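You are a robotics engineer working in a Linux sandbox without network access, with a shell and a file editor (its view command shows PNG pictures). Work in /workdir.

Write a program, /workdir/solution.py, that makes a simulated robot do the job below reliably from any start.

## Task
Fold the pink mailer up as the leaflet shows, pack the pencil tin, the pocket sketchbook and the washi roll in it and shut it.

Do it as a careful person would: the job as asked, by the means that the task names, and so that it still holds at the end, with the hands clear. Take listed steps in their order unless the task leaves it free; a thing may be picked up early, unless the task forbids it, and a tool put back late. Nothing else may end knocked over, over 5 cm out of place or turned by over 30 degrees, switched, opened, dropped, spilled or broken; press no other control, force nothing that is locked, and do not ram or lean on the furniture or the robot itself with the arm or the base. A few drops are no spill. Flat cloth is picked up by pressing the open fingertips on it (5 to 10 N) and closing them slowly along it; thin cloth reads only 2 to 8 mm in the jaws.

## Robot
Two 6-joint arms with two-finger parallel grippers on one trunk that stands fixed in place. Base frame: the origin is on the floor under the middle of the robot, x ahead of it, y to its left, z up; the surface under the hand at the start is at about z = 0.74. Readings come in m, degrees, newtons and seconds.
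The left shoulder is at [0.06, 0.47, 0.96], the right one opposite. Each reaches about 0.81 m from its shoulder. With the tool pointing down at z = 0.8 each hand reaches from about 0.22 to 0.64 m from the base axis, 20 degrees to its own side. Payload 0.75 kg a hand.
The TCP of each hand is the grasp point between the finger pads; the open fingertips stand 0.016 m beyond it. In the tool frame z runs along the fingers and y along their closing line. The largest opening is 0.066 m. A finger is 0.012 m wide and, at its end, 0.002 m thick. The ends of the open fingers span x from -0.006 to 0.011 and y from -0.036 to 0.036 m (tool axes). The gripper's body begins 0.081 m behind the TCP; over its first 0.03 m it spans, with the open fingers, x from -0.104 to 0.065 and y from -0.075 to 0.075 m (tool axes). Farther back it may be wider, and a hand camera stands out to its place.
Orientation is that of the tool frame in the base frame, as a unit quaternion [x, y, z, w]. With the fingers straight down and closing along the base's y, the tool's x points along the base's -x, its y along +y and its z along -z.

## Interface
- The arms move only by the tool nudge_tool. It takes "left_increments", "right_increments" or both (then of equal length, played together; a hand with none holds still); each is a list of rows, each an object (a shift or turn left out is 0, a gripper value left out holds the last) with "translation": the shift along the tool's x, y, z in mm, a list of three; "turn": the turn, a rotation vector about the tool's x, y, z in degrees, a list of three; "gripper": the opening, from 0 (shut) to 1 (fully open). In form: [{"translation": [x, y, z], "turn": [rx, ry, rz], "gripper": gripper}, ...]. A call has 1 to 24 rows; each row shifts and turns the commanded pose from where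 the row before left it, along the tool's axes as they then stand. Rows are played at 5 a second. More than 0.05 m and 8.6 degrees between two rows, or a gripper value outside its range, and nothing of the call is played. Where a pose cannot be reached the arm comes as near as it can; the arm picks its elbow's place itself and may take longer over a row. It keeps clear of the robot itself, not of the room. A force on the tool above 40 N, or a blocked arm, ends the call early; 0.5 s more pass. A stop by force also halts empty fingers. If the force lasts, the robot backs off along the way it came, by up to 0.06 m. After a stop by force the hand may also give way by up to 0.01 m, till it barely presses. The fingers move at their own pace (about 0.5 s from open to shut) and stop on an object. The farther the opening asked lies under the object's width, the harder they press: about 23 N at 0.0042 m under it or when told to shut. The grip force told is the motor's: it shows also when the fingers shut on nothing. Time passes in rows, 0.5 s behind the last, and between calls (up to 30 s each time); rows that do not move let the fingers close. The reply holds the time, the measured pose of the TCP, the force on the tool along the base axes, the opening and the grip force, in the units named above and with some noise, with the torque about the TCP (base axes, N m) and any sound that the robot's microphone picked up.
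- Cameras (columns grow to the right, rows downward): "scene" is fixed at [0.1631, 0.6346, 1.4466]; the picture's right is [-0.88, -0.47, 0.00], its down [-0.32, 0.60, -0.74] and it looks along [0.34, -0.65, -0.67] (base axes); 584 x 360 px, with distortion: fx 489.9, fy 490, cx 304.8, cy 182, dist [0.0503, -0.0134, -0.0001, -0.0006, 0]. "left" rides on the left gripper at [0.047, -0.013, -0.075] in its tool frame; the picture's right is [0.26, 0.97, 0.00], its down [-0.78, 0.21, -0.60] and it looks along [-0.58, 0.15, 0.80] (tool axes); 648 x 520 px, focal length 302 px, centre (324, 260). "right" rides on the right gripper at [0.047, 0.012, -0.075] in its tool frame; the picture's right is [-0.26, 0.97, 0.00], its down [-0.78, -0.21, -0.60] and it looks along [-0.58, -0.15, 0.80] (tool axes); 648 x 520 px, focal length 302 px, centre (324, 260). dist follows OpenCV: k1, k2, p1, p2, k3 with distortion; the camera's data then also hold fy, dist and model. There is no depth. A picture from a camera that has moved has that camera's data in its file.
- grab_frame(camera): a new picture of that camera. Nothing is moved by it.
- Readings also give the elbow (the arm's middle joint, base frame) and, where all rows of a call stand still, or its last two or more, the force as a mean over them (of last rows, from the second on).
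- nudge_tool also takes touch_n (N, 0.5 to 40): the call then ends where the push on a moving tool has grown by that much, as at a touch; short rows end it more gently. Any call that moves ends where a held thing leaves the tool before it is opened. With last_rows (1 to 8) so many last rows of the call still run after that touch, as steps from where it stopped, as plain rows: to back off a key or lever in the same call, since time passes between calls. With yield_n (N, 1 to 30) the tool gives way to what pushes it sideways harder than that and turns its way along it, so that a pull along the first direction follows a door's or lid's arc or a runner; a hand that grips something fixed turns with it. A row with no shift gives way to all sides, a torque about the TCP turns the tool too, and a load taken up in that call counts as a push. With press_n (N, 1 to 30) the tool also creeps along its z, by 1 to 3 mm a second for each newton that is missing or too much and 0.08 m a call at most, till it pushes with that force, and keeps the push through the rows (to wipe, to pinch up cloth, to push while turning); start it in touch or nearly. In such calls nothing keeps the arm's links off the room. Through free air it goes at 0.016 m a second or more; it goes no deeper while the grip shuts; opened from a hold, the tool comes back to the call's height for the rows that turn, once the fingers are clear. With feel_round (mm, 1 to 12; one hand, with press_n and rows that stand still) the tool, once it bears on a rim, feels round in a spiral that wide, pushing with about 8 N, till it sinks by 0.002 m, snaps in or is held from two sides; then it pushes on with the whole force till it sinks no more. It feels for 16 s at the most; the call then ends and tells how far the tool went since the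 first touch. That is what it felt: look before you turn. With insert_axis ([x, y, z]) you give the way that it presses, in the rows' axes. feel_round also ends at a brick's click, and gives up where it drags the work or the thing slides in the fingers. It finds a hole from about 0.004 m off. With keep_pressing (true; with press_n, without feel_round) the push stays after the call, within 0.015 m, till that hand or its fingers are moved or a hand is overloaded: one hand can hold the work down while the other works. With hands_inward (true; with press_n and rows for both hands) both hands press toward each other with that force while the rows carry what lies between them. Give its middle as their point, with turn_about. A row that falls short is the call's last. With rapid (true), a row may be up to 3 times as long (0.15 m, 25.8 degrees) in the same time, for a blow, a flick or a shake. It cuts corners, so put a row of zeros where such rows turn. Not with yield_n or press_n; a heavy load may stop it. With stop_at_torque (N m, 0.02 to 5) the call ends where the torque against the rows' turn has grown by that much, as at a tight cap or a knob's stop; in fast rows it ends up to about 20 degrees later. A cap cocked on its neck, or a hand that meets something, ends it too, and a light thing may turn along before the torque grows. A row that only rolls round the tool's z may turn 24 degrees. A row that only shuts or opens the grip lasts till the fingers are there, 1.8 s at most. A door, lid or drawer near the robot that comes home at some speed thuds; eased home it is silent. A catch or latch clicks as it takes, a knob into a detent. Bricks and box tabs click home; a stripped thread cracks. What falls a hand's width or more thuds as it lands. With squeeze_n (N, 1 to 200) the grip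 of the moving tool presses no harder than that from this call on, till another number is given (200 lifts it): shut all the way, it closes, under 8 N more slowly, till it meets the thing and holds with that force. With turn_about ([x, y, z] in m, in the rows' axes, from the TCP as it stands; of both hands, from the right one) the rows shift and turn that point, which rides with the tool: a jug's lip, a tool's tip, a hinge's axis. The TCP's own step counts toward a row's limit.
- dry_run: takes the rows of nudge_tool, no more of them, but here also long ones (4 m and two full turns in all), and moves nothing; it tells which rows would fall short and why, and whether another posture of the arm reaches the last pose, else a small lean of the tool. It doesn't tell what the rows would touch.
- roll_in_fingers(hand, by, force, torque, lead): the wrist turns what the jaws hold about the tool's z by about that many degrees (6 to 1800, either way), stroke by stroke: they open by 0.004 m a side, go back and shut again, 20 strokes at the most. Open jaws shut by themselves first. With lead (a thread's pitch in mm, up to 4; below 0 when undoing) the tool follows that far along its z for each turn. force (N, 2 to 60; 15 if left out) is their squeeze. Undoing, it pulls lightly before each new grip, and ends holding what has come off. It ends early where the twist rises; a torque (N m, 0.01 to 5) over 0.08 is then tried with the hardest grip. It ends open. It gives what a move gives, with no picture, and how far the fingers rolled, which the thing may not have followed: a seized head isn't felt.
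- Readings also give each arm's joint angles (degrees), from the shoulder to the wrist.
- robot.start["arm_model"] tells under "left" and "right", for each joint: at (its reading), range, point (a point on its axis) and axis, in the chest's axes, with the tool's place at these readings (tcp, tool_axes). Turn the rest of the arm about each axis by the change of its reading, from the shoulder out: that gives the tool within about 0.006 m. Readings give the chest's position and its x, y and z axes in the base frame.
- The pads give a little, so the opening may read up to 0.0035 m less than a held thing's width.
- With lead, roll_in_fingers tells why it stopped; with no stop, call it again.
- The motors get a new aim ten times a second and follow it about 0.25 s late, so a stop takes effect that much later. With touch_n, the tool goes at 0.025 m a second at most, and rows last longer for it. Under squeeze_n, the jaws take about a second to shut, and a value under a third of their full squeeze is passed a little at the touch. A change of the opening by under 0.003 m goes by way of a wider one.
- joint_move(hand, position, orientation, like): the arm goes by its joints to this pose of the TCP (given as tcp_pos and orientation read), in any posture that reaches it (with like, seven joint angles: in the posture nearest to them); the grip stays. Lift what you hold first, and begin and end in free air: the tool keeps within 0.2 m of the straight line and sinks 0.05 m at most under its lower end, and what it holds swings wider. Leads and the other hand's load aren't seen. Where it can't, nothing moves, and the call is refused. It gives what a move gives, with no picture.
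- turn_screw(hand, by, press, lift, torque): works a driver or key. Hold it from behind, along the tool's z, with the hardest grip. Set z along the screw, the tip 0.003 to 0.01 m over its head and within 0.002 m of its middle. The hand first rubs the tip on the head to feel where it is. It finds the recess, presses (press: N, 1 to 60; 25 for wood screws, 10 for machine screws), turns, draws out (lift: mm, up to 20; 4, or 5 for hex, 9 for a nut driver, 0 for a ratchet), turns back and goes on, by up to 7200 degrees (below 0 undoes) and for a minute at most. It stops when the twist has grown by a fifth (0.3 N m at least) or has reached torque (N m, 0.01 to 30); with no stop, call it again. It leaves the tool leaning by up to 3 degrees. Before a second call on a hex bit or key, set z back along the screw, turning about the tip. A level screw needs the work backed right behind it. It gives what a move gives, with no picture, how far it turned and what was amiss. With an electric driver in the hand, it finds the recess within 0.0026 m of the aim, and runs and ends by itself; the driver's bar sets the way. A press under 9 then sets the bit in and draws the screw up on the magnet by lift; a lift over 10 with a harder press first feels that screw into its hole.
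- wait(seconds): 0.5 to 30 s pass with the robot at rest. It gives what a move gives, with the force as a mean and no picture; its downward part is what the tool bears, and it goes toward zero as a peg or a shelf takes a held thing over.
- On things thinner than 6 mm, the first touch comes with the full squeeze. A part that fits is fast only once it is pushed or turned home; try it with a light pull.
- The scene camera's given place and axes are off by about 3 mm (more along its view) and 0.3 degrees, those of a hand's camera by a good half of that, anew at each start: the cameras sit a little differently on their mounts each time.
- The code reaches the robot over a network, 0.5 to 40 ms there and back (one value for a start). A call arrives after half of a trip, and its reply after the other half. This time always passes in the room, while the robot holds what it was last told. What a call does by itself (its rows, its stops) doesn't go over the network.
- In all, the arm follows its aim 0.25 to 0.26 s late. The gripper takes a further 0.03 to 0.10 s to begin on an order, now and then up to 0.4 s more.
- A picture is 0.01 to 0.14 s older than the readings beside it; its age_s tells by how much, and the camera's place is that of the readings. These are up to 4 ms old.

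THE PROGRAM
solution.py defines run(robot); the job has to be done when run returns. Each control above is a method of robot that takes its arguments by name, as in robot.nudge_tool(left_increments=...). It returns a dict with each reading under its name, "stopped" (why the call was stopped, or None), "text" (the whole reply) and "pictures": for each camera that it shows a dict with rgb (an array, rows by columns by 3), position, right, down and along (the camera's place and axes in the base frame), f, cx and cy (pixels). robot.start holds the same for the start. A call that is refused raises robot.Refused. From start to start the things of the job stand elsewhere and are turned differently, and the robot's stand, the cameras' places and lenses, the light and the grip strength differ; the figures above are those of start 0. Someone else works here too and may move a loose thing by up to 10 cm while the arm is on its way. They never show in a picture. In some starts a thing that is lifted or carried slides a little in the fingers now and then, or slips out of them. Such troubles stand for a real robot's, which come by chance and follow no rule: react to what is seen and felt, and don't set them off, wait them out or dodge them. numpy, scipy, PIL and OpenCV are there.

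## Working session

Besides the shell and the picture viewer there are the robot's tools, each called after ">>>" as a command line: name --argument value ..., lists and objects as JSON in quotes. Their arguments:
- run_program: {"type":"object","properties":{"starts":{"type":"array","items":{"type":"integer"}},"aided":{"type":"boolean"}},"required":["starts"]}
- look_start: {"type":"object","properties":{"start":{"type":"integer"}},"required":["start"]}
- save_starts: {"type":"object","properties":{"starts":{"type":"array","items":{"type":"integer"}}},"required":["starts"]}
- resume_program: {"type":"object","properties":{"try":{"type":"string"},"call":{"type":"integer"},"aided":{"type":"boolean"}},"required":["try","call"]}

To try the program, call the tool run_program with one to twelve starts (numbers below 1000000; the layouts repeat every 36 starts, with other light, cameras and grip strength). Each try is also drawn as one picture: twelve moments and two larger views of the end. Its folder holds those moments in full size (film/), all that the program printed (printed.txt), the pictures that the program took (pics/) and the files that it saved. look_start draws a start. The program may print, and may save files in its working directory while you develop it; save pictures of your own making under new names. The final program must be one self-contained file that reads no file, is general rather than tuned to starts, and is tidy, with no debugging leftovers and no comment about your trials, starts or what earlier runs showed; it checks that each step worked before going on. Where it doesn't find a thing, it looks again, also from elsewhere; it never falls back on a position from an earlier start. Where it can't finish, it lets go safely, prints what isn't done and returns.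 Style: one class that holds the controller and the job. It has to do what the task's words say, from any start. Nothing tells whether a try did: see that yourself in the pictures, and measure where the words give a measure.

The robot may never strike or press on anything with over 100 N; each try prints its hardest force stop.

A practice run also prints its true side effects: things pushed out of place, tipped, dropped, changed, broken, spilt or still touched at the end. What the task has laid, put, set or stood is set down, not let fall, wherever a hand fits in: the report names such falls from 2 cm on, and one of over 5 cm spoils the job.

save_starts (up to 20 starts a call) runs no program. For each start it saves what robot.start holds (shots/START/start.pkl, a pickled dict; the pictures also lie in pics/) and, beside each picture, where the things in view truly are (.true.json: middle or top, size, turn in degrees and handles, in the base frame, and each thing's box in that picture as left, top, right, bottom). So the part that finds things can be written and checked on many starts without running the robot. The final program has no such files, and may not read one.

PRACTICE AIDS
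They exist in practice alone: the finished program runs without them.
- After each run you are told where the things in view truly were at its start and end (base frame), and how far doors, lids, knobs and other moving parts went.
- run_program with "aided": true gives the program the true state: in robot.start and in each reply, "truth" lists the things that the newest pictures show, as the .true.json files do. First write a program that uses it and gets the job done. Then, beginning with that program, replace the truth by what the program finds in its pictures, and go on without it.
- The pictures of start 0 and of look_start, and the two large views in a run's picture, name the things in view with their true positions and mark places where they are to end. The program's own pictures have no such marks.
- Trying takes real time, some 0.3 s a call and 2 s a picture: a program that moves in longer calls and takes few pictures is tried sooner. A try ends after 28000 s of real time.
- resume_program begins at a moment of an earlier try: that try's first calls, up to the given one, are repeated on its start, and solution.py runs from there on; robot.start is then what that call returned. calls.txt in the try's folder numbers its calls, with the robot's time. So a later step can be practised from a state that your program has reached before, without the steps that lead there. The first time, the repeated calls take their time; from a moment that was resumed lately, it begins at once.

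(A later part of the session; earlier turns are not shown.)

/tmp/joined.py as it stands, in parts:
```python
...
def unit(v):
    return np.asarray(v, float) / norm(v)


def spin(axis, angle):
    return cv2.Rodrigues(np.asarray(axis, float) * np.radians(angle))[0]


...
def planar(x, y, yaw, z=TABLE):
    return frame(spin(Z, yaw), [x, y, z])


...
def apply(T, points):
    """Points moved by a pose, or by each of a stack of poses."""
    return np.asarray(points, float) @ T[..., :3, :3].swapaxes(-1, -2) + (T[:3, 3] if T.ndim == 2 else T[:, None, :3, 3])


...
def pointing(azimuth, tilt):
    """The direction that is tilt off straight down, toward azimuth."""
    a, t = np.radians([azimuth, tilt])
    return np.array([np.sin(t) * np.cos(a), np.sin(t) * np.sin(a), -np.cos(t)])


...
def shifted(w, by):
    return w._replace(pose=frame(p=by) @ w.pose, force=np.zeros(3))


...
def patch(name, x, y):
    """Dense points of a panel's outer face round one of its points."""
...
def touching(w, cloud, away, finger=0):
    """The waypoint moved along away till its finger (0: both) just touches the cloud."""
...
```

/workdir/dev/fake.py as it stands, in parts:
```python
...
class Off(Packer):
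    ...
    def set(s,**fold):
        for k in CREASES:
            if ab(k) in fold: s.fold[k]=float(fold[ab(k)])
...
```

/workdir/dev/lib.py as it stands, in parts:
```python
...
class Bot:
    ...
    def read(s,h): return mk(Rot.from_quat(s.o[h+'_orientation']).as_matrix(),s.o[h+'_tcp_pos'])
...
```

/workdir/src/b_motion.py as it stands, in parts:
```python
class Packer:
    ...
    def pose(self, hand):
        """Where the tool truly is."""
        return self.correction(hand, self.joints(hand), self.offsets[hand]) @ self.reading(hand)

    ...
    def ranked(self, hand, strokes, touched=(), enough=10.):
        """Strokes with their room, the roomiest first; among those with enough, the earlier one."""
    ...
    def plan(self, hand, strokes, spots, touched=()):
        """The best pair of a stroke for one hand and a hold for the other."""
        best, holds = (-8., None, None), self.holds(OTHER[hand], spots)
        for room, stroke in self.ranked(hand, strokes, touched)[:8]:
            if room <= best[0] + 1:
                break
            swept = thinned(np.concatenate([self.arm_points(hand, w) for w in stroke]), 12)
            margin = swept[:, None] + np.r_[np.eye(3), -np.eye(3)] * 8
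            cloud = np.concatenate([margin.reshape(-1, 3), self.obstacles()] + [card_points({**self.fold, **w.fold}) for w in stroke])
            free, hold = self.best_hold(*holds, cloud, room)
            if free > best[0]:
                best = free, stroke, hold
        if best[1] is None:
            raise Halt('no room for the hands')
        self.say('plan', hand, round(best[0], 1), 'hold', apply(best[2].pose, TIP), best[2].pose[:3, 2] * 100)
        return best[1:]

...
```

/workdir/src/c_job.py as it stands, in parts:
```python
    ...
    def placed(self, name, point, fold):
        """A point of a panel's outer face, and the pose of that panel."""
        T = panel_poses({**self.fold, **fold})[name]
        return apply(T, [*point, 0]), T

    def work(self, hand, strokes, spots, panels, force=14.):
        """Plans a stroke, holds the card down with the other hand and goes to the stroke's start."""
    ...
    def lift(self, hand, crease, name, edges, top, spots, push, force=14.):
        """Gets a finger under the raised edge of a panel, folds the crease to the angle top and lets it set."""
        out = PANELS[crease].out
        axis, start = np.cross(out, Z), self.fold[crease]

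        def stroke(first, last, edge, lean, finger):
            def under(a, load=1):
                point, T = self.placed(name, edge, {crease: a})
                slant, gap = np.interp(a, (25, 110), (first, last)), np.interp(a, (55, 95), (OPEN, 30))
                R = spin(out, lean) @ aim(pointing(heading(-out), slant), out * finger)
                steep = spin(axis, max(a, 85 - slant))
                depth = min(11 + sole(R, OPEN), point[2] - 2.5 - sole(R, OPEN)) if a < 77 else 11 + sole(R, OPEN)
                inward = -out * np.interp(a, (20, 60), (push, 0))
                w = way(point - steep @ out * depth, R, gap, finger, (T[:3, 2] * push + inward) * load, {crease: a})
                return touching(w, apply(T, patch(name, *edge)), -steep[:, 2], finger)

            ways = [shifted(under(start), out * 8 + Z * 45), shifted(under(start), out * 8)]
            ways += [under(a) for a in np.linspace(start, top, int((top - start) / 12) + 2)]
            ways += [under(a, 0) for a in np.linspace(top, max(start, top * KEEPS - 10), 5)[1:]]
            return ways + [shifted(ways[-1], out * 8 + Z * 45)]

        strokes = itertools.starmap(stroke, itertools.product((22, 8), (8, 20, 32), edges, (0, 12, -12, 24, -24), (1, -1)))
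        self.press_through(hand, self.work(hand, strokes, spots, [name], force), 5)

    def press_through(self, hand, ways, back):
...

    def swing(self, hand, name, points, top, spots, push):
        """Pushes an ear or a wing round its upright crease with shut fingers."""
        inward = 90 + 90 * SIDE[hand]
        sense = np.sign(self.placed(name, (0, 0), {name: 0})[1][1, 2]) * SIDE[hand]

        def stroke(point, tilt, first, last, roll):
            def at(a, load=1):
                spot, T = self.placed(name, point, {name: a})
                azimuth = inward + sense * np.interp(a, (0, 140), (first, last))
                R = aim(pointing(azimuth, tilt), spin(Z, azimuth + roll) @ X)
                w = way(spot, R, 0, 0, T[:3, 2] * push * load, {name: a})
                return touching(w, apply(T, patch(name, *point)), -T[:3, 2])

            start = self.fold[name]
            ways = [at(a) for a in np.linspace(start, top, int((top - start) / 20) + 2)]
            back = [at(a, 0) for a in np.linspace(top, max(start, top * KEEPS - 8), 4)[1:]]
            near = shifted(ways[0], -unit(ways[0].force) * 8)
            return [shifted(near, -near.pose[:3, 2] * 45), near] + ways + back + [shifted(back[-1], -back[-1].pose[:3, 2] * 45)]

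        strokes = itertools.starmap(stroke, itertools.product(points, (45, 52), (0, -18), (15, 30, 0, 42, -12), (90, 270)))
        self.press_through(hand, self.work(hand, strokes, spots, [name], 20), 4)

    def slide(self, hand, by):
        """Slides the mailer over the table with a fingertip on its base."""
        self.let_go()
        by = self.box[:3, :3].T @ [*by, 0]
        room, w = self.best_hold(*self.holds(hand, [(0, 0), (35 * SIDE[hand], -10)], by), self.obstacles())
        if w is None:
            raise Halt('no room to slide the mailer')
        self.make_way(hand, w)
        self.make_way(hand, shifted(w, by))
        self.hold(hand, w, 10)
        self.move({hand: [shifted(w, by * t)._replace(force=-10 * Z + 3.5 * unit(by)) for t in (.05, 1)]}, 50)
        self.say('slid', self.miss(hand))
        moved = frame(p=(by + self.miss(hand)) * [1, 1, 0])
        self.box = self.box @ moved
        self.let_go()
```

```bash
cd /workdir; python - <<'E'
def sub(s,a,b,new):
    i=s.index(a); j=s.index(b,i+1) if b else len(s)
    return s[:i]+new+s[j:]
s=open('src/c_job.py').read()
s=s.replace("(0, 12, -12, 24, -24), (1, -1)))\n        self.press_through(hand, self.work(hand, strokes, spots, [name], force), 5)","leans, (1, -1)))\n        self.press_through(hand, self.work(hand, strokes, spots, [name], force), 5)")
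s=s.replace("        axis, start = np.cross(out, Z), self.fold[crease]\n","        axis, start = np.cross(out, Z), self.fold[crease]\n        leans = np.array((0, 12, 24, 34)) * -SIDE[hand] * -out[1] if out[1] else (0, 12, -12, 24, -24)\n")
s=sub(s,'    def swing(','    def slide(','''    def swing(self, hand, name, top, spots):
        """Pushes an ear round its upright crease with shut fingers, low down so that its wall does not give way."""
        end = np.sign(PANELS[name].outline[0, 1])

        def stroke(tilt, first, last, roll):
            def at(a, load=1):
                point = 116. * SIDE[hand], end * np.round(np.interp(a, (15, 70), (62, 76)))
                spot, T = self.placed(name, point, {name: a})
                azimuth = 90 + 90 * SIDE[hand] - end * SIDE[hand] * np.interp(a, (0, 110), (first, last))
                R = aim(pointing(azimuth, tilt), spin(Z, azimuth + roll) @ X)
                w = way(spot, R, 0, 0, T[:3, 2] * 2.3 * load, {name: a})
                return touching(w, apply(T, patch(name, *point)), -T[:3, 2])

            start = self.fold[name]
            ways = [at(a) for a in np.linspace(start, top, int((top - start) / 20) + 2)]
            back = [at(a, 0) for a in np.linspace(top, max(start, top * KEEPS - 8), 4)[1:]]
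            near = shifted(ways[0], -unit(ways[0].force) * 8)
            return [shifted(near, -near.pose[:3, 2] * 45), near] + ways + back + [shifted(back[-1], -back[-1].pose[:3, 2] * 45)]

        slants = itertools.product((46, 36, 54), (-30, -50), (10, 25, -5, 40), (90, 270, 0, 180))
        self.press_through(hand, self.work(hand, itertools.starmap(stroke, slants), spots, [name], 22), 4)

''')
open('src/c_job.py','w').write(s)
s=open('src/b_motion.py').read()
s=s.replace("in self.ranked(hand, strokes, touched)[:8]:","in self.ranked(hand, strokes, touched, 5.)[:12]:")
open('src/b_motion.py','w').write(s)
E
cat > dev/t21.py <<'E'
from fake import *
s=Off(planar(340,-115,-90),RIW=15,LIW=15,RLW=17)
s.lift('right','back wall','right lid wing',[(100,197.6)],108,[(-20,0),(-40,0),(-60,0),(-60,-25)],1.5); s.set(BW=50,FW=15)
s.slide('left',(55,15))
s.lift('right','back wall','right lid wing',[(86,202.7)],163,[(-138,-10),(-138,5)],1.,20); s.set(BW=88,L=4)
s.lift('right','front wall','front wall',[(24,-114.3),(44,-114.3),(62,-114.3)],156,[(-25,25),(-45,25),(-65,25)],3,22); s.set(FW=88)
s.slide('left',(-45,20))
for side,end in itertools.product(HANDS[::-1],('back','front')):
    sx=SIDE[side]
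    s.swing(side,f'{side} {end} ear',134,[(-10*sx,0),(-25*sx,0),(-45*sx,0)]); s.fold[f'{side} {end} ear']=80.
E
cd dev; python t21.py 2>&1 | tail -22
```

```text
    23:reach4 13:reach4 21:reach4 22:reach4 23:reach4 24:reach4 25:reach4 25:reach4 25:reach4 24:reach4 24:reach4 23:reach4 22:reach4 19:BL 15:BL 21:BL 23:reach4 24:reach4 25:reach4 30:reach4 [  0.  37. -93.] [  0.  48. -88.] [1. 0. 0.]
travel left 1 0 29 (0.1s)
plan right -1.8 hold [-10.    0.    4.5] [ 39.3  10.5 -91.4] (2.2s)
    21:reach1 5:reach1 5:reach1 4:BRIW -2:BRIW 2:BRIW 7:BRIW 6:reach5 2:reach5 -2:BRLW 2:reach5 7:reach5 7:BRIW 17:reach5 [-70. -40. -59.] [-80.   9. -59.] [ 0.5  0.3 -0.8]
travel left 4 3 2 (0.1s)
    -6:reach4 -1:reach3 7:reach4 9:reach4 8:reach4 8:reach4 9:reach4 4:BRLW -6:BRLW -14:BRLW -6:BRLW 5:BRLW 9:reach4 11:reach4 [-51.  29. -81.] [-57.  14. -81.] [-0.5 -0.9  0. ]
Traceback (most recent call last):
  File "/workdir/dev/t21.py", line 10, in <module>
    s.swing(side,f'{side} {end} ear',134,[(-10*sx,0),(-25*sx,0),(-45*sx,0)]); s.fold[f'{side} {end} ear']=80.
    ~~~~~~~^^^^^^^^^^^^^^^^^^^^^^^^^^^^^^^^^^^^^^^^^^^^^^^^^^^^^^^^^^^^^^^^^
  File "/tmp/joined.py", line 666, in swing
    self.press_through(hand, self.work(hand, itertools.starmap(stroke, slants), spots, [name], 22), 4)
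                             ~~~~~~~~~^^^^^^^^^^^^^^^^^^^^^^^^^^^^^^^^^^^^^^^^^^^^^^^^^^^^^^^^^^^^
  File "/tmp/joined.py", line 549, in work
    stroke, hold = self.plan(hand, strokes, spots, panels)
                   ~~~~~~~~~^^^^^^^^^^^^^^^^^^^^^^^^^^^^^^
  File "/workdir/dev/fake.py", line 44, in plan
    try: r=super().plan(hand,strokes,spots,touched)
           ~~~~~~~~~~~~^^^^^^^^^^^^^^^^^^^^^^^^^^^^
  File "/tmp/joined.py", line 485, in plan
    raise Halt('no room for the hands')
RuntimeError: no room for the hands
```

```bash
cd /workdir; ls; wc -l src/* dev/*.py; cat src/a_geom.py
```

```text
dev
o
pics
runs
shots
solution.py
src
start0
view
  295 src/a_geom.py
  241 src/b_motion.py
  144 src/c_job.py
   25 dev/box.py
   41 dev/coll.py
   23 dev/diag.py
   47 dev/fake.py
   81 dev/harness.py
   32 dev/kin.py
  295 dev/lib.py
   72 dev/model.py
   17 dev/montage.py
   11 dev/sheet.py
   12 dev/show.py
   28 dev/t1.py
   12 dev/t10.py
    8 dev/t11.py
   13 dev/t12.py
   44 dev/t2.py
   14 dev/t20.py
   10 dev/t21.py
   12 dev/t2b.py
   39 dev/t3.py
   24 dev/t4.py
   27 dev/t5.py
    8 dev/t6.py
   14 dev/t7.py
    9 dev/t8.py
   22 dev/t9.py
    6 dev/tr.py
   28 dev/util.py
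 1654 total
"""Folds the roll-end mailer, packs it and shuts it. Lengths are in mm, angles in degrees, forces in N.

Box frame: origin under the middle of the base, x to the right side wall, y to the lid, z up.
"""
import functools
import itertools
from collections import namedtuple

import cv2
import numpy as np
from scipy.spatial import ConvexHull
from scipy.spatial.transform import Rotation

inv, norm = np.linalg.inv, np.linalg.norm
X, Y, Z = np.eye(3)
Halt = RuntimeError

# ---------------------------------------------------------------- the robot

HANDS = ('left', 'right')
OTHER = {'left': 'right', 'right': 'left'}
SIDE = {'left': -1, 'right': 1}
SHOULDER = {'left': np.array([60., 470, 960]), 'right': np.array([60., -470, 960])}
SENSE = {'left': np.array([-1., 1, 1, -1, 1, -1]), 'right': np.ones(6)}
UPPER_ARM, BEND, FOREARM, HAND = np.hypot(300, 60), np.arctan2(60, 300), 300., 199.7
LIMITS = np.array([[-170, -100, 36, -168, 14, -170], [170, 68, 172, 168, 102, 170]], float)
DEAD_BAND = np.array([.2, .82, .42, .2, .28, .25])
STIFFNESS = np.array([1150, 4600, 4000, 900, 1100, 200.])  # N mm a degree
TIP, OPEN = np.array([4., 0, 16]), 66.
TABLE, PLATFORM = 740., (170., 833.)


def unit(v):
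    return np.asarray(v, float) / norm(v)


def spin(axis, angle):
    return cv2.Rodrigues(np.asarray(axis, float) * np.radians(angle))[0]


def rotvec(R):
    return Rotation.from_matrix(R).as_rotvec(degrees=True)


def frame(R=np.eye(3), p=0):
    T = np.eye(4)
    T[:3, :3], T[:3, 3] = R, p
    return T


def planar(x, y, yaw, z=TABLE):
    return frame(spin(Z, yaw), [x, y, z])


def heading(v):
    return np.degrees(np.arctan2(v[1], v[0]))


def wrap(angle, period=360):
    return (angle + period / 2) % period - period / 2


def apply(T, points):
    """Points moved by a pose, or by each of a stack of poses."""
    return np.asarray(points, float) @ T[..., :3, :3].swapaxes(-1, -2) + (T[:3, 3] if T.ndim == 2 else T[:, None, :3, 3])


def between(A, B, t):
    return frame(A[:3, :3] @ spin(rotvec(A[:3, :3].T @ B[:3, :3]), t), A[:3, 3] + (B[:3, 3] - A[:3, 3]) * t)


def apart(A, B):
    """Distance and angle between two poses."""
    return norm(A[:3, 3] - B[:3, 3]), np.degrees(np.arccos(np.clip((np.sum(A[:3, :3] * B[:3, :3]) - 1) / 2, -1, 1)))


def pointing(azimuth, tilt):
    """The direction that is tilt off straight down, toward azimuth."""
    a, t = np.radians([azimuth, tilt])
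    return np.array([np.sin(t) * np.cos(a), np.sin(t) * np.sin(a), -np.cos(t)])


def aim(along, closing):
    z = unit(along)
    y = unit(closing - z * np.dot(closing, z))
    return np.stack([np.cross(y, z), y, z], 1)


def basic(k, angle):
    R = np.eye(3)
    i, j = (k + 1) % 3, (k + 2) % 3
    R[i, i] = R[j, j] = np.cos(angle)
    R[j, i] = np.sin(angle)
    R[i, j] = -R[j, i]
    return R


def chain(hand, q):
    """Joint axes, a point on each, and the tool's pose."""
    a = np.radians(q) * SENSE[hand]
    turret = basic(2, a[0])
    elbow = SHOULDER[hand] + turret @ basic(1, a[1]) @ [60, 0, 300]
    fore = turret @ basic(1, a[1] + a[2] - np.pi / 2)
    wrist = elbow + fore[:, 0] * FOREARM
    rolled = fore @ basic(0, a[3])
    last = rolled @ basic(1, a[4]) @ basic(0, a[5])
    axes = np.array([Z, turret[:, 1], turret[:, 1], fore[:, 0], rolled[:, 1], last[:, 0]]) * SENSE[hand][:, None]
    points = np.array([SHOULDER[hand], SHOULDER[hand], elbow, wrist, wrist, wrist])
    return axes, points, frame(last @ basic(1, np.pi / 2), wrist + last[:, 0] * HAND)


def forward(hand, q):
    return chain(hand, q)[2]


def inverse(hand, T):
    """Joint angles for a tool pose or a stack of them; out of reach the elbow comes out straight, beyond LIMITS."""
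    x, y, z, p = T[..., :3, :].T
    w = (p.T - z.T * HAND - SHOULDER[hand]).T
    bend = np.arccos(np.clip(((w * w).sum(0) - UPPER_ARM ** 2 - FOREARM ** 2) / (2 * UPPER_ARM * FOREARM), -1, 1))
    a0, a2 = np.arctan2(w[1], w[0]), bend + BEND
    a1 = (np.arctan2(np.hypot(w[0], w[1]), w[2]) - BEND
          - np.arctan2(FOREARM * np.sin(bend), UPPER_ARM + FOREARM * np.cos(bend)))

    def along_forearm(v, pitch=a1 + a2):
        return (v[0] * np.cos(a0) + v[1] * np.sin(a0)) * np.sin(pitch) + v[2] * np.cos(pitch)

    wrist = (np.arctan2(z[1] * np.cos(a0) - z[0] * np.sin(a0), along_forearm(z, a1 + a2 + np.pi / 2)),
             np.arccos(np.clip(along_forearm(z), -1, 1)), np.arctan2(along_forearm(y), -along_forearm(x)))
    return np.degrees([a0, a1, a2, *wrist]).T * SENSE[hand]


def tip_jacobian(hand, q):
    axes, points, T = chain(hand, q)
    return np.cross(axes, apply(T, TIP) - points).T


def corners(xs, ys, zs):
    return np.array(list(itertools.product(xs, ys, zs)), float)


@functools.lru_cache(None)
def gripper(gap):
    """The hand as convex parts, the two fingers first: for each its planes and points along its edges."""
    g = gap / 2
    shapes = [np.r_[corners((-1.5, 9.5), (s * g, s * (g + 2.5)), (16,)),
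                    corners((-27, 29), (s * (g + 4), s * (g + 25)), (-45, -72))] for s in (1, -1)]
    shapes += [corners((-26, 28), (-75, 75), (-99, -73)), corners((-34, 34), (-32, 32), (-230, -80)),
               corners((-110, -35), (-24, 24), (-137, -95)), corners((30, 63), (-26, 26), (-97, -68))]
    parts = []
    for shape in shapes:
        planes = np.unique(ConvexHull(shape).equations.round(5), axis=0)
        lies = np.abs(shape @ planes[:, :3].T + planes[:, 3]) < .01
        edges = [np.linspace(shape[i], shape[j], int(norm(shape[i] - shape[j]) / 16) + 2)
                 for i, j in itertools.combinations(range(len(shape)), 2) if (lies[i] & lies[j]).sum() >= 2]
        parts.append((planes, np.unique(np.concatenate(edges).round(2), axis=0)))
    return parts


FINGERS, BODY = slice(2), slice(2, None)


def hand_points(T, gap, parts=slice(None)):
    return apply(T, np.concatenate([points for _, points in gripper(round(gap))[parts]]))


def hand_distance(T, gap, cloud, parts=slice(None)):
    """For a pose or each of a stack, how far the points of a cloud stay from the hand; below 0 inside it."""
    if T.ndim == 2:
        return hand_distance(T[None], gap, cloud, parts)[0]
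    if len(T) > 64:
        return np.concatenate([hand_distance(T[i:i + 64], gap, cloud, parts) for i in range(0, len(T), 64)])
    back, least = inv(T), np.full(len(T), 40.)
    for planes, points in gripper(round(gap))[parts]:
        span = apply(T, points[::3]).reshape(-1, 3)
        near = cloud[((cloud > span.min(0) - 55) & (cloud < span.max(0) + 55)).all(1)]
        heights = (planes @ back).astype(np.float32) @ np.c_[near, np.ones(len(near))].T.astype(np.float32)
        least = np.minimum(least, heights.max(1).min(1, initial=40))
    return least


def thinned(cloud, cell):
    return cloud[np.unique((cloud / cell).round() @ [1e6, 1e3, 1], return_index=True)[1]]


# ---------------------------------------------------------------- the mailer

Panel = namedtuple('Panel', 'parent hinge out outline')
CARD = 3.
KEEPS = .6  # the share of a fold that the card keeps once it has been held for a while


def blank():
    """The panels of the flat blank: parent, a point of the crease, the way out from it, and the outline."""
    def both(half):
        return half + [(-x, y) for x, y in half[::-1]]

    def placed(outline, sx, sy=1):
        return [(x * sx, y * sy) for x, y in outline]

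    ear = [(80, 54.5), (123, 54.5), (127.1, 58), (127.1, 96.3), (102.7, 110.7), (80, 112.4)]
    wing = [(72, 116), (84, 119.3), (97.3, 126.6), (112.4, 140.7), (125.8, 159), (125.8, 188.3), (72, 207.7)]
    panels = {'base': (None, (0, 0), Y, both([(83.2, -51.5), (83.2, 51.5)])),
              'front wall': ('base', (0, -51.5), -Y, both([(80, -51.5), (80, -114.3)])),
              'back wall': ('base', (0, 51.5), Y, both([(80, 51.5), (80, 114.6)])),
              'lid': ('back wall', (0, 114.6), Y, both([(72, 114.6), (72, 214.4)])),
              'tuck flap': ('lid', (0, 214.4), Y, both([(67.3, 214.4), (67.3, 252), (64.4, 261), (57.7, 267.3), (49, 270.5)]))}
    for side, s in SIDE.items():
        for name, parent, x, outline in (
                ('front ear', 'front wall', 80, placed(ear, s, -1)),
                ('back ear', 'back wall', 80, placed(ear, s)),
                ('lid wing', 'lid', 72, placed(wing, s)),
                ('outer wall', 'base', 83.2, placed([(83.2, -53), (146.4, -53), (146.4, 53), (83.2, 53)], s)),
                ('wall top', f'{side} outer wall', 146.4, placed([(146.4, -48.5), (153.1, -48.7), (153.1, 48.7), (146.4, 48.5)], s)),
                ('inner wall', f'{side} wall top', 153.1, placed([(153.1, -48.7), (214, -45.9), (214, 45.9), (153.1, 48.7)], s))):
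            panels[f'{side} {name}'] = (parent, (x * s, 0), X * s, outline)
    return {name: Panel(parent, np.array([*hinge, CARD / 2]), out, np.array(outline, float))
            for name, (parent, hinge, out, outline) in panels.items()}


PANELS = blank()
CREASES = list(PANELS)[1:]


def by_fold(function):
    """Remembers what a function gave for the latest crease angles."""
    cached = functools.lru_cache(400)(lambda angles, *more: function(dict(zip(CREASES, angles)), *more))
    return lambda fold, *more: cached(tuple(fold[name] for name in CREASES), *more)


@by_fold
def panel_poses(fold):
    """For each panel the map from the flat blank into the box frame."""
    poses = {'base': np.eye(4)}
    for name in CREASES:
        panel = PANELS[name]
        R = spin((panel.out[1], -panel.out[0], 0), fold[name])
        poses[name] = poses[panel.parent] @ frame(R, panel.hinge - R @ panel.hinge)
    return poses


@functools.lru_cache(None)
def panel_points(name):
    outline = PANELS[name].outline
    rim = [np.linspace(a, b, int(norm(a - b) / 5) + 2)[:-1] for a, b in zip(outline, np.roll(outline, -1, 0))]
    grid = corners(*[np.arange(lo, hi, 11) for lo, hi in zip(outline.min(0), outline.max(0))], [1])
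    points = np.concatenate(rim + [grid[(grid @ ConvexHull(outline).equations.T).max(1) < -3, :2]])
    return np.c_[points, np.full(len(points), CARD / 2)]


@by_fold
def card_points(fold, without=()):
    """Points of the panels that stand clear of the table."""
    poses = panel_poses(fold)
    points = np.concatenate([apply(poses[name], panel_points(name)) for name in CREASES if name not in without])
    return points[points[:, 2] > 5]


Way = namedtuple('Way', 'pose gap force fold')


def way(tip, R, gap=0., finger=0, force=(0, 0, 0), fold=None):
    """A waypoint in the box frame, by the tip of one finger (1, -1) or the point between the tips (0)."""
    return Way(frame(R, tip - R @ (TIP + Y * finger * gap / 2)), gap, np.array(force, float), fold or {})


def shifted(w, by):
    return w._replace(pose=frame(p=by) @ w.pose, force=np.zeros(3))


def sole(R, gap=0.):
    """How far the lowest corner of a fingertip (of both, if shut) lies under the tip's middle."""
    return 5 * abs(R[2, 0]) + (0 if gap else 2.5 * abs(R[2, 1]))


@functools.lru_cache(None)
def patch(name, x, y):
    """Dense points of a panel's outer face round one of its points."""
    outline = PANELS[name].outline
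    rim = [np.linspace(a, b, int(norm(a - b) / 1.5) + 2) for a, b in zip(outline, np.roll(outline, -1, 0))]
    grid = corners(*[np.arange(-21, 22, 1.5) + c for c in (x, y)], [1])
    points = np.concatenate(rim + [grid[(grid @ ConvexHull(outline).equations.T).max(1) < 0, :2]])
    return np.c_[points, np.zeros(len(points))]


def touching(w, cloud, away, finger=0):
    """The waypoint moved along away till its finger (0: both) just touches the cloud."""
    local, along = (cloud - w.pose[:3, 3]) @ w.pose[:3, :3], away @ w.pose[:3, :3]
    shifts = []
    for planes, _ in gripper(round(w.gap))[{1: slice(1), -1: slice(1, 2), 0: FINGERS}[finger]]:
        rate = planes[:, :3] @ along + 1e-9
        t = (local @ planes[:, :3].T + planes[:, 3]) / rate
        enter, leave = t[:, rate > 0].max(1), t[:, rate < 0].min(1)
        shifts += list(leave[enter <= leave])
    return w._replace(pose=frame(p=away * max(shifts, default=0)) @ w.pose)
```

```bash
cd /workdir; cat src/b_motion.py
```

```text
class Packer:
    """Controller and job."""

    def __init__(self, robot):
        self.robot, self.now = robot, robot.start
        self.offsets = {h: np.zeros(6) for h in HANDS}
        self.mount = {h: np.eye(4) for h in HANDS}
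        self.bias = {h: np.array([0, .17, -.07, 0, 0, 0]) for h in HANDS}
        self.box = np.eye(4)
        self.fold = dict.fromkeys(CREASES, 0.)
        self.rear, self.things = np.inf, np.zeros((0, 3))
        self.holding = None
        self.commanded, self.goal, self.force, self.going, self.gap = {}, {}, {}, {}, {}
        self.take_readings()

    # ------------------------------------------------------------ moving

    def joints(self, hand):
        return np.delete(np.array(self.now[f'{hand}_joint angles'], float), 2)

    def reading(self, hand):
        return frame(Rotation.from_quat(self.now[f'{hand}_orientation']).as_matrix(), np.array(self.now[f'{hand}_tcp_pos']) * 1000)

    def correction(self, hand, q, offsets):
        return forward(hand, q + offsets) @ inv(forward(hand, q))

    def pose(self, hand):
        """Where the tool truly is."""
        return self.correction(hand, self.joints(hand), self.offsets[hand]) @ self.reading(hand)

    def opening(self, hand):
        return max(0., self.now[f'{hand}_finger_gap'] * 1000)

    def here(self, hand):
        return Way(inv(self.box) @ self.goal[hand], self.gap[hand], self.box[:3, :3].T @ self.force[hand], {})

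    def miss(self, hand):
        """From the fingertips' goal to where they are, in the box frame."""
        return self.box[:3, :3].T @ (apply(self.pose(hand), TIP) - apply(self.goal[hand], TIP))

    def take_readings(self):
        for hand in HANDS:
            self.commanded[hand], self.goal[hand] = self.reading(hand), self.pose(hand)
            self.force[hand], self.going[hand] = np.zeros(3), np.zeros(6)
            self.gap.setdefault(hand, OPEN)

    def command(self, hand, T, force):
        """The pose to ask for so that the soft joints bring the tool to T, pushing with that force."""
        q = inverse(hand, T)
        self.going[hand] = np.clip(self.going[hand] + (q - inverse(hand, self.goal[hand])) / .12, -1, 1)
        self.goal[hand], self.force[hand] = T, force
        return forward(hand, q - self.offsets[hand] - self.bias[hand] + DEAD_BAND * self.going[hand]
                       + tip_jacobian(hand, q).T @ force / STIFFNESS)

    def rows(self, hand, ways, speed):
        rows = []
        for w in ways:
            A, B, gap = self.goal[hand], self.box @ w.pose, self.gap[hand]
            start, end = self.force[hand], self.box[:3, :3] @ w.force
            far, turn = apart(A, B)
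            swing = np.abs(inverse(hand, B) - inverse(hand, A)).max()
            n = int(np.ceil(max(far / speed * 5, turn / 7, swing / 10, .01)))
            for t in np.arange(1, n + 1) / n:
                last, asked = self.commanded[hand], self.command(hand, between(A, B, t), start + (end - start) * t)
                cuts = int(max(np.array(apart(last, asked)) / [49, 8.5])) + 1
                step = inv(last) @ between(last, asked, 1 / cuts)
                for _ in range(cuts):
                    shift = self.commanded[hand][:3, :3].T @ (asked[:3, 3] - last[:3, 3]) / cuts
                    self.commanded[hand] = self.commanded[hand] @ frame(step[:3, :3], shift)
                    rows.append({'translation': shift.tolist(), 'turn': rotvec(step[:3, :3]).tolist(),
                                 'gripper': float(np.clip((gap + (w.gap - gap) * t) / OPEN, 0, 1))})
            self.gap[hand] = w.gap
        return rows

    def move(self, paths, speed=120., rest=0, **options):
        """Plays waypoints, for one hand or both."""
        rows = {hand: self.rows(hand, ways, speed) for hand, ways in paths.items()}
        count = max(map(len, rows.values())) + rest
        for first in range(0, count, 24):
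            part = {f'{hand}_increments': [own[i] if i < len(own) else {} for i in range(first, min(count, first + 24))]
                    for hand, own in rows.items()}
            self.now = self.robot.nudge_tool(**part, **options)
            if self.now['stopped']:
                self.take_readings()
                raise Halt(self.now['stopped'])

    def wait(self, seconds):
        self.now = self.robot.wait(seconds=seconds)

    def settle(self, hand, within=1.2, tries=3, weights=(1, 1, 1)):
        """Takes out the error that the friction of the first three joints leaves."""
        for _ in range(tries):
            miss = self.miss(hand) * weights
            if norm(miss) < within:
                return
            J = tip_jacobian(hand, inverse(hand, self.goal[hand]))[:, :3]
            errors = np.linalg.solve(J, self.box[:3, :3] @ -miss)
            for j in np.flatnonzero(norm(J, axis=0) * np.abs(errors) > .5):
                slack = 1 - self.going[hand][j] * np.sign(errors[j])
                self.going[hand][j] += np.sign(errors[j]) * min(slack, 1.5)
                if slack < .6:
                    self.bias[hand][j] = np.clip(self.bias[hand][j] - .9 * np.degrees(errors[j]), -1.5, 1.5)
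            self.move({hand: [self.here(hand)]})

    # ------------------------------------------------------------ planning

    def reach(self, hand, poses, gap):
        """How far each of a stack of poses keeps from the joints' limits, the robot's platform, the leaflet and the table."""
        q = inverse(hand, self.box @ poses)
        room = np.minimum(q - LIMITS[0], LIMITS[1] - q).min(1)
        able = room > -25
        x, _, z = apply(self.box @ poses[able], thinned(hand_points(np.eye(4), gap), 12)).T
        room[able] = np.min([room[able], np.maximum(x - PLATFORM[0], z - PLATFORM[1]).min(0) - 14,
                             np.maximum(self.rear + .3 * (z - TABLE) - x, z - TABLE - 275).min(0),
                             hand_points(poses[able], gap, BODY)[..., 2].min(1) - 8], 0)
        return room

    def arm_points(self, hand, w):
        """Points of the hand and of its forearm, with a margin."""
        elbow, wrist = apply(inv(self.box), chain(hand, inverse(hand, self.box @ w.pose))[1][2:4])
        forearm = np.linspace(wrist, elbow, 12)[:, None] + np.r_[np.eye(3), -np.eye(3)] * 38
        return np.r_[hand_points(w.pose, w.gap), forearm.reshape(-1, 3)]

    def obstacles(self):
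        return np.r_[card_points(self.fold), apply(inv(self.box), self.things)]

    def clearance(self, hand, ways, touched=(), floor=-np.inf):
        """The least room along a stroke; the fingers may meet the panels that they work on."""
        ways = [w for w, last in zip(ways, [None] + ways) if not last or apart(w.pose, last.pose)[0] > 2]
        poses, gap = np.array([w.pose for w in ways]), max(w.gap for w in ways)
        room = self.reach(hand, poses, gap).min()
        if room <= floor or np.abs(np.diff(inverse(hand, self.box @ poses), axis=0)).max(initial=0) > 100:
            return -np.inf
        room = min(room, hand_distance(self.box @ poses, gap, self.things).min())
        for w in ways[::-1]:
            if room > floor:
                fold = {**self.fold, **w.fold}
                room = min(room, hand_distance(w.pose, w.gap, card_points(fold), BODY) - 5,
                           hand_distance(w.pose, w.gap, card_points(fold, tuple(touched)), FINGERS) + 2)
        return room

    def ranked(self, hand, strokes, touched=(), enough=10.):
        """Strokes with their room, the roomiest first; among those with enough, the earlier one."""
        rated, floor = [], -8.
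        for stroke in strokes:
            room = min(enough, self.clearance(hand, stroke, touched, floor))
            if room > floor:
                rated.append((room, stroke))
                floor = max(floor, room - 6)
        return sorted(rated, key=lambda pair: -pair[0])

    def holds(self, hand, spots, by=0):
        """Poses for pressing on the card with shut fingers, the liked ones first, and the room that each has by itself."""
        turns = [aim(pointing(90 + 90 * SIDE[hand] + turn, tilt), spin(Z, roll) @ X) for tilt, turn, roll in itertools.product(
            (24, 32, 16, 40, 8, 48), (0, 15, -15, 30, -30, 50, -50, 75, -75), range(0, 360, 30))]
        poses = np.array([way(np.array([*spot, CARD + sole(R)]), R).pose for spot in spots for R in turns])
        room = np.full(len(poses), 10.)
        for moved in poses, poses @ frame(p=-70 * Z), frame(p=by) @ poses:
            room[room > -8] = np.minimum(room[room > -8], self.reach(hand, moved[room > -8], 0))
        return poses[room > -8], room[room > -8]

    def best_hold(self, poses, room, cloud, enough=10.):
        """The first of these poses with enough room from the cloud, else the roomiest."""
        room = np.minimum(room, enough)
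        for cell in 40, 16:
            room[room > -8] = np.minimum(room[room > -8], hand_distance(poses[room > -8], 0, thinned(cloud, cell)))
        best, fine = (-8., None), thinned(cloud, 5)
        for i in np.argsort(-room, kind='stable'):
            if room[i] <= best[0]:
                break
            free = min(room[i], hand_distance(poses[i], 0, fine))
            if free > best[0]:
                best = free, Way(poses[i], 0., np.zeros(3), {})
        return best

    def plan(self, hand, strokes, spots, touched=()):
        """The best pair of a stroke for one hand and a hold for the other."""
        best, holds = (-8., None, None), self.holds(OTHER[hand], spots)
        for room, stroke in self.ranked(hand, strokes, touched, 5.)[:12]:
            if room <= best[0] + 1:
                break
            swept = thinned(np.concatenate([self.arm_points(hand, w) for w in stroke]), 12)
            margin = swept[:, None] + np.r_[np.eye(3), -np.eye(3)] * 8
            cloud = np.concatenate([margin.reshape(-1, 3), self.obstacles()] + [card_points({**self.fold, **w.fold}) for w in stroke])
            free, hold = self.best_hold(*holds, cloud, room)
            if free > best[0]:
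                best = free, stroke, hold
        if best[1] is None:
            raise Halt('no room for the hands')
        self.say('plan', hand, round(best[0], 1), 'hold', apply(best[2].pose, TIP), best[2].pose[:3, 2] * 100)
        return best[1:]

    def parked(self, hand):
        return Way(inv(self.box) @ frame(aim(-Z, Y), [330, -330 * SIDE[hand], 1020]), self.gap[hand], np.zeros(3), {})

    def travel(self, hand, to):
        """Goes by the joints to a waypoint in free air, round the card and the other hand."""
        def leg(a, b):
            qa, qb = inverse(hand, self.box @ a.pose), inverse(hand, self.box @ b.pose)
            n = int(max(np.abs(qb - qa).max() / 9.5, *(np.array(apart(a.pose, b.pose)) / [32, 6.6]))) + 1
            return [Way(inv(self.box) @ forward(hand, qa + (qb - qa) * t), a.gap + (b.gap - a.gap) * t, np.zeros(3), {})
                    for t in np.arange(1, n + 1) / n]

        def room(path):
            poses, gap = np.array([w.pose for w in path]), max(w.gap for w in path)
            return min(self.reach(hand, poses, gap).min() + 12, hand_distance(poses, gap, cloud).min(), hand_points(poses, gap)[..., 2].min() - 10)

        start = self.here(hand)
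        cloud = np.r_[self.obstacles(), self.arm_points(OTHER[hand], self.here(OTHER[hand]))]
        outward = unit(self.box[:3, :3].T @ (SHOULDER[hand] - self.box[:3, 3]) * [1, 1, 0])
        lifts = [[]] + [[Z * up + outward * out] for up, out in ((60, 10), (120, 40), (60, 90), (170, 90))]
        needed = min(14, room([start, to]) - 1)
        best = -np.inf, None
        for via, a, b in sorted(itertools.product(([], [self.parked(hand)]), lifts, lifts),
                                key=lambda r: 250 * len(r[0]) + sum(map(norm, r[1] + r[2]))):
            stops = [start] + [shifted(start, s) for s in a] + via + [shifted(to, s) for s in b] + [to]
            path = sum(map(leg, stops[:-1], stops[1:]), [])
            best = max(best, (room(path), path), key=lambda pair: pair[0])
            if best[0] >= needed:
                break
        self.say('travel', hand, round(best[0]), round(needed), len(best[1]))
        self.move({hand: best[1]}, 200, rest=1)

    # ------------------------------------------------------------ holding the card down

    def hold(self, hand, w, force=14.):
        back = -w.pose[:3, 2] + Z
        self.travel(hand, shifted(w, back * 40))
        self.move({hand: [shifted(w, back * 5)]})
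        self.settle(hand, 2.5, 2, (1, 1, 0))
        self.move({hand: [w, w._replace(force=-Z * force)]}, 30)
        self.holding = hand

    def let_go(self):
        if self.holding:
            hand, self.holding = self.holding, None
            self.goal[hand] = self.pose(hand)
            w = self.here(hand)
            self.move({hand: [shifted(w, Z * 2), shifted(w, Z * 10)]}, 30)
            self.move({hand: [shifted(w, (Z - w.pose[:3, 2]) * 40)]})
```

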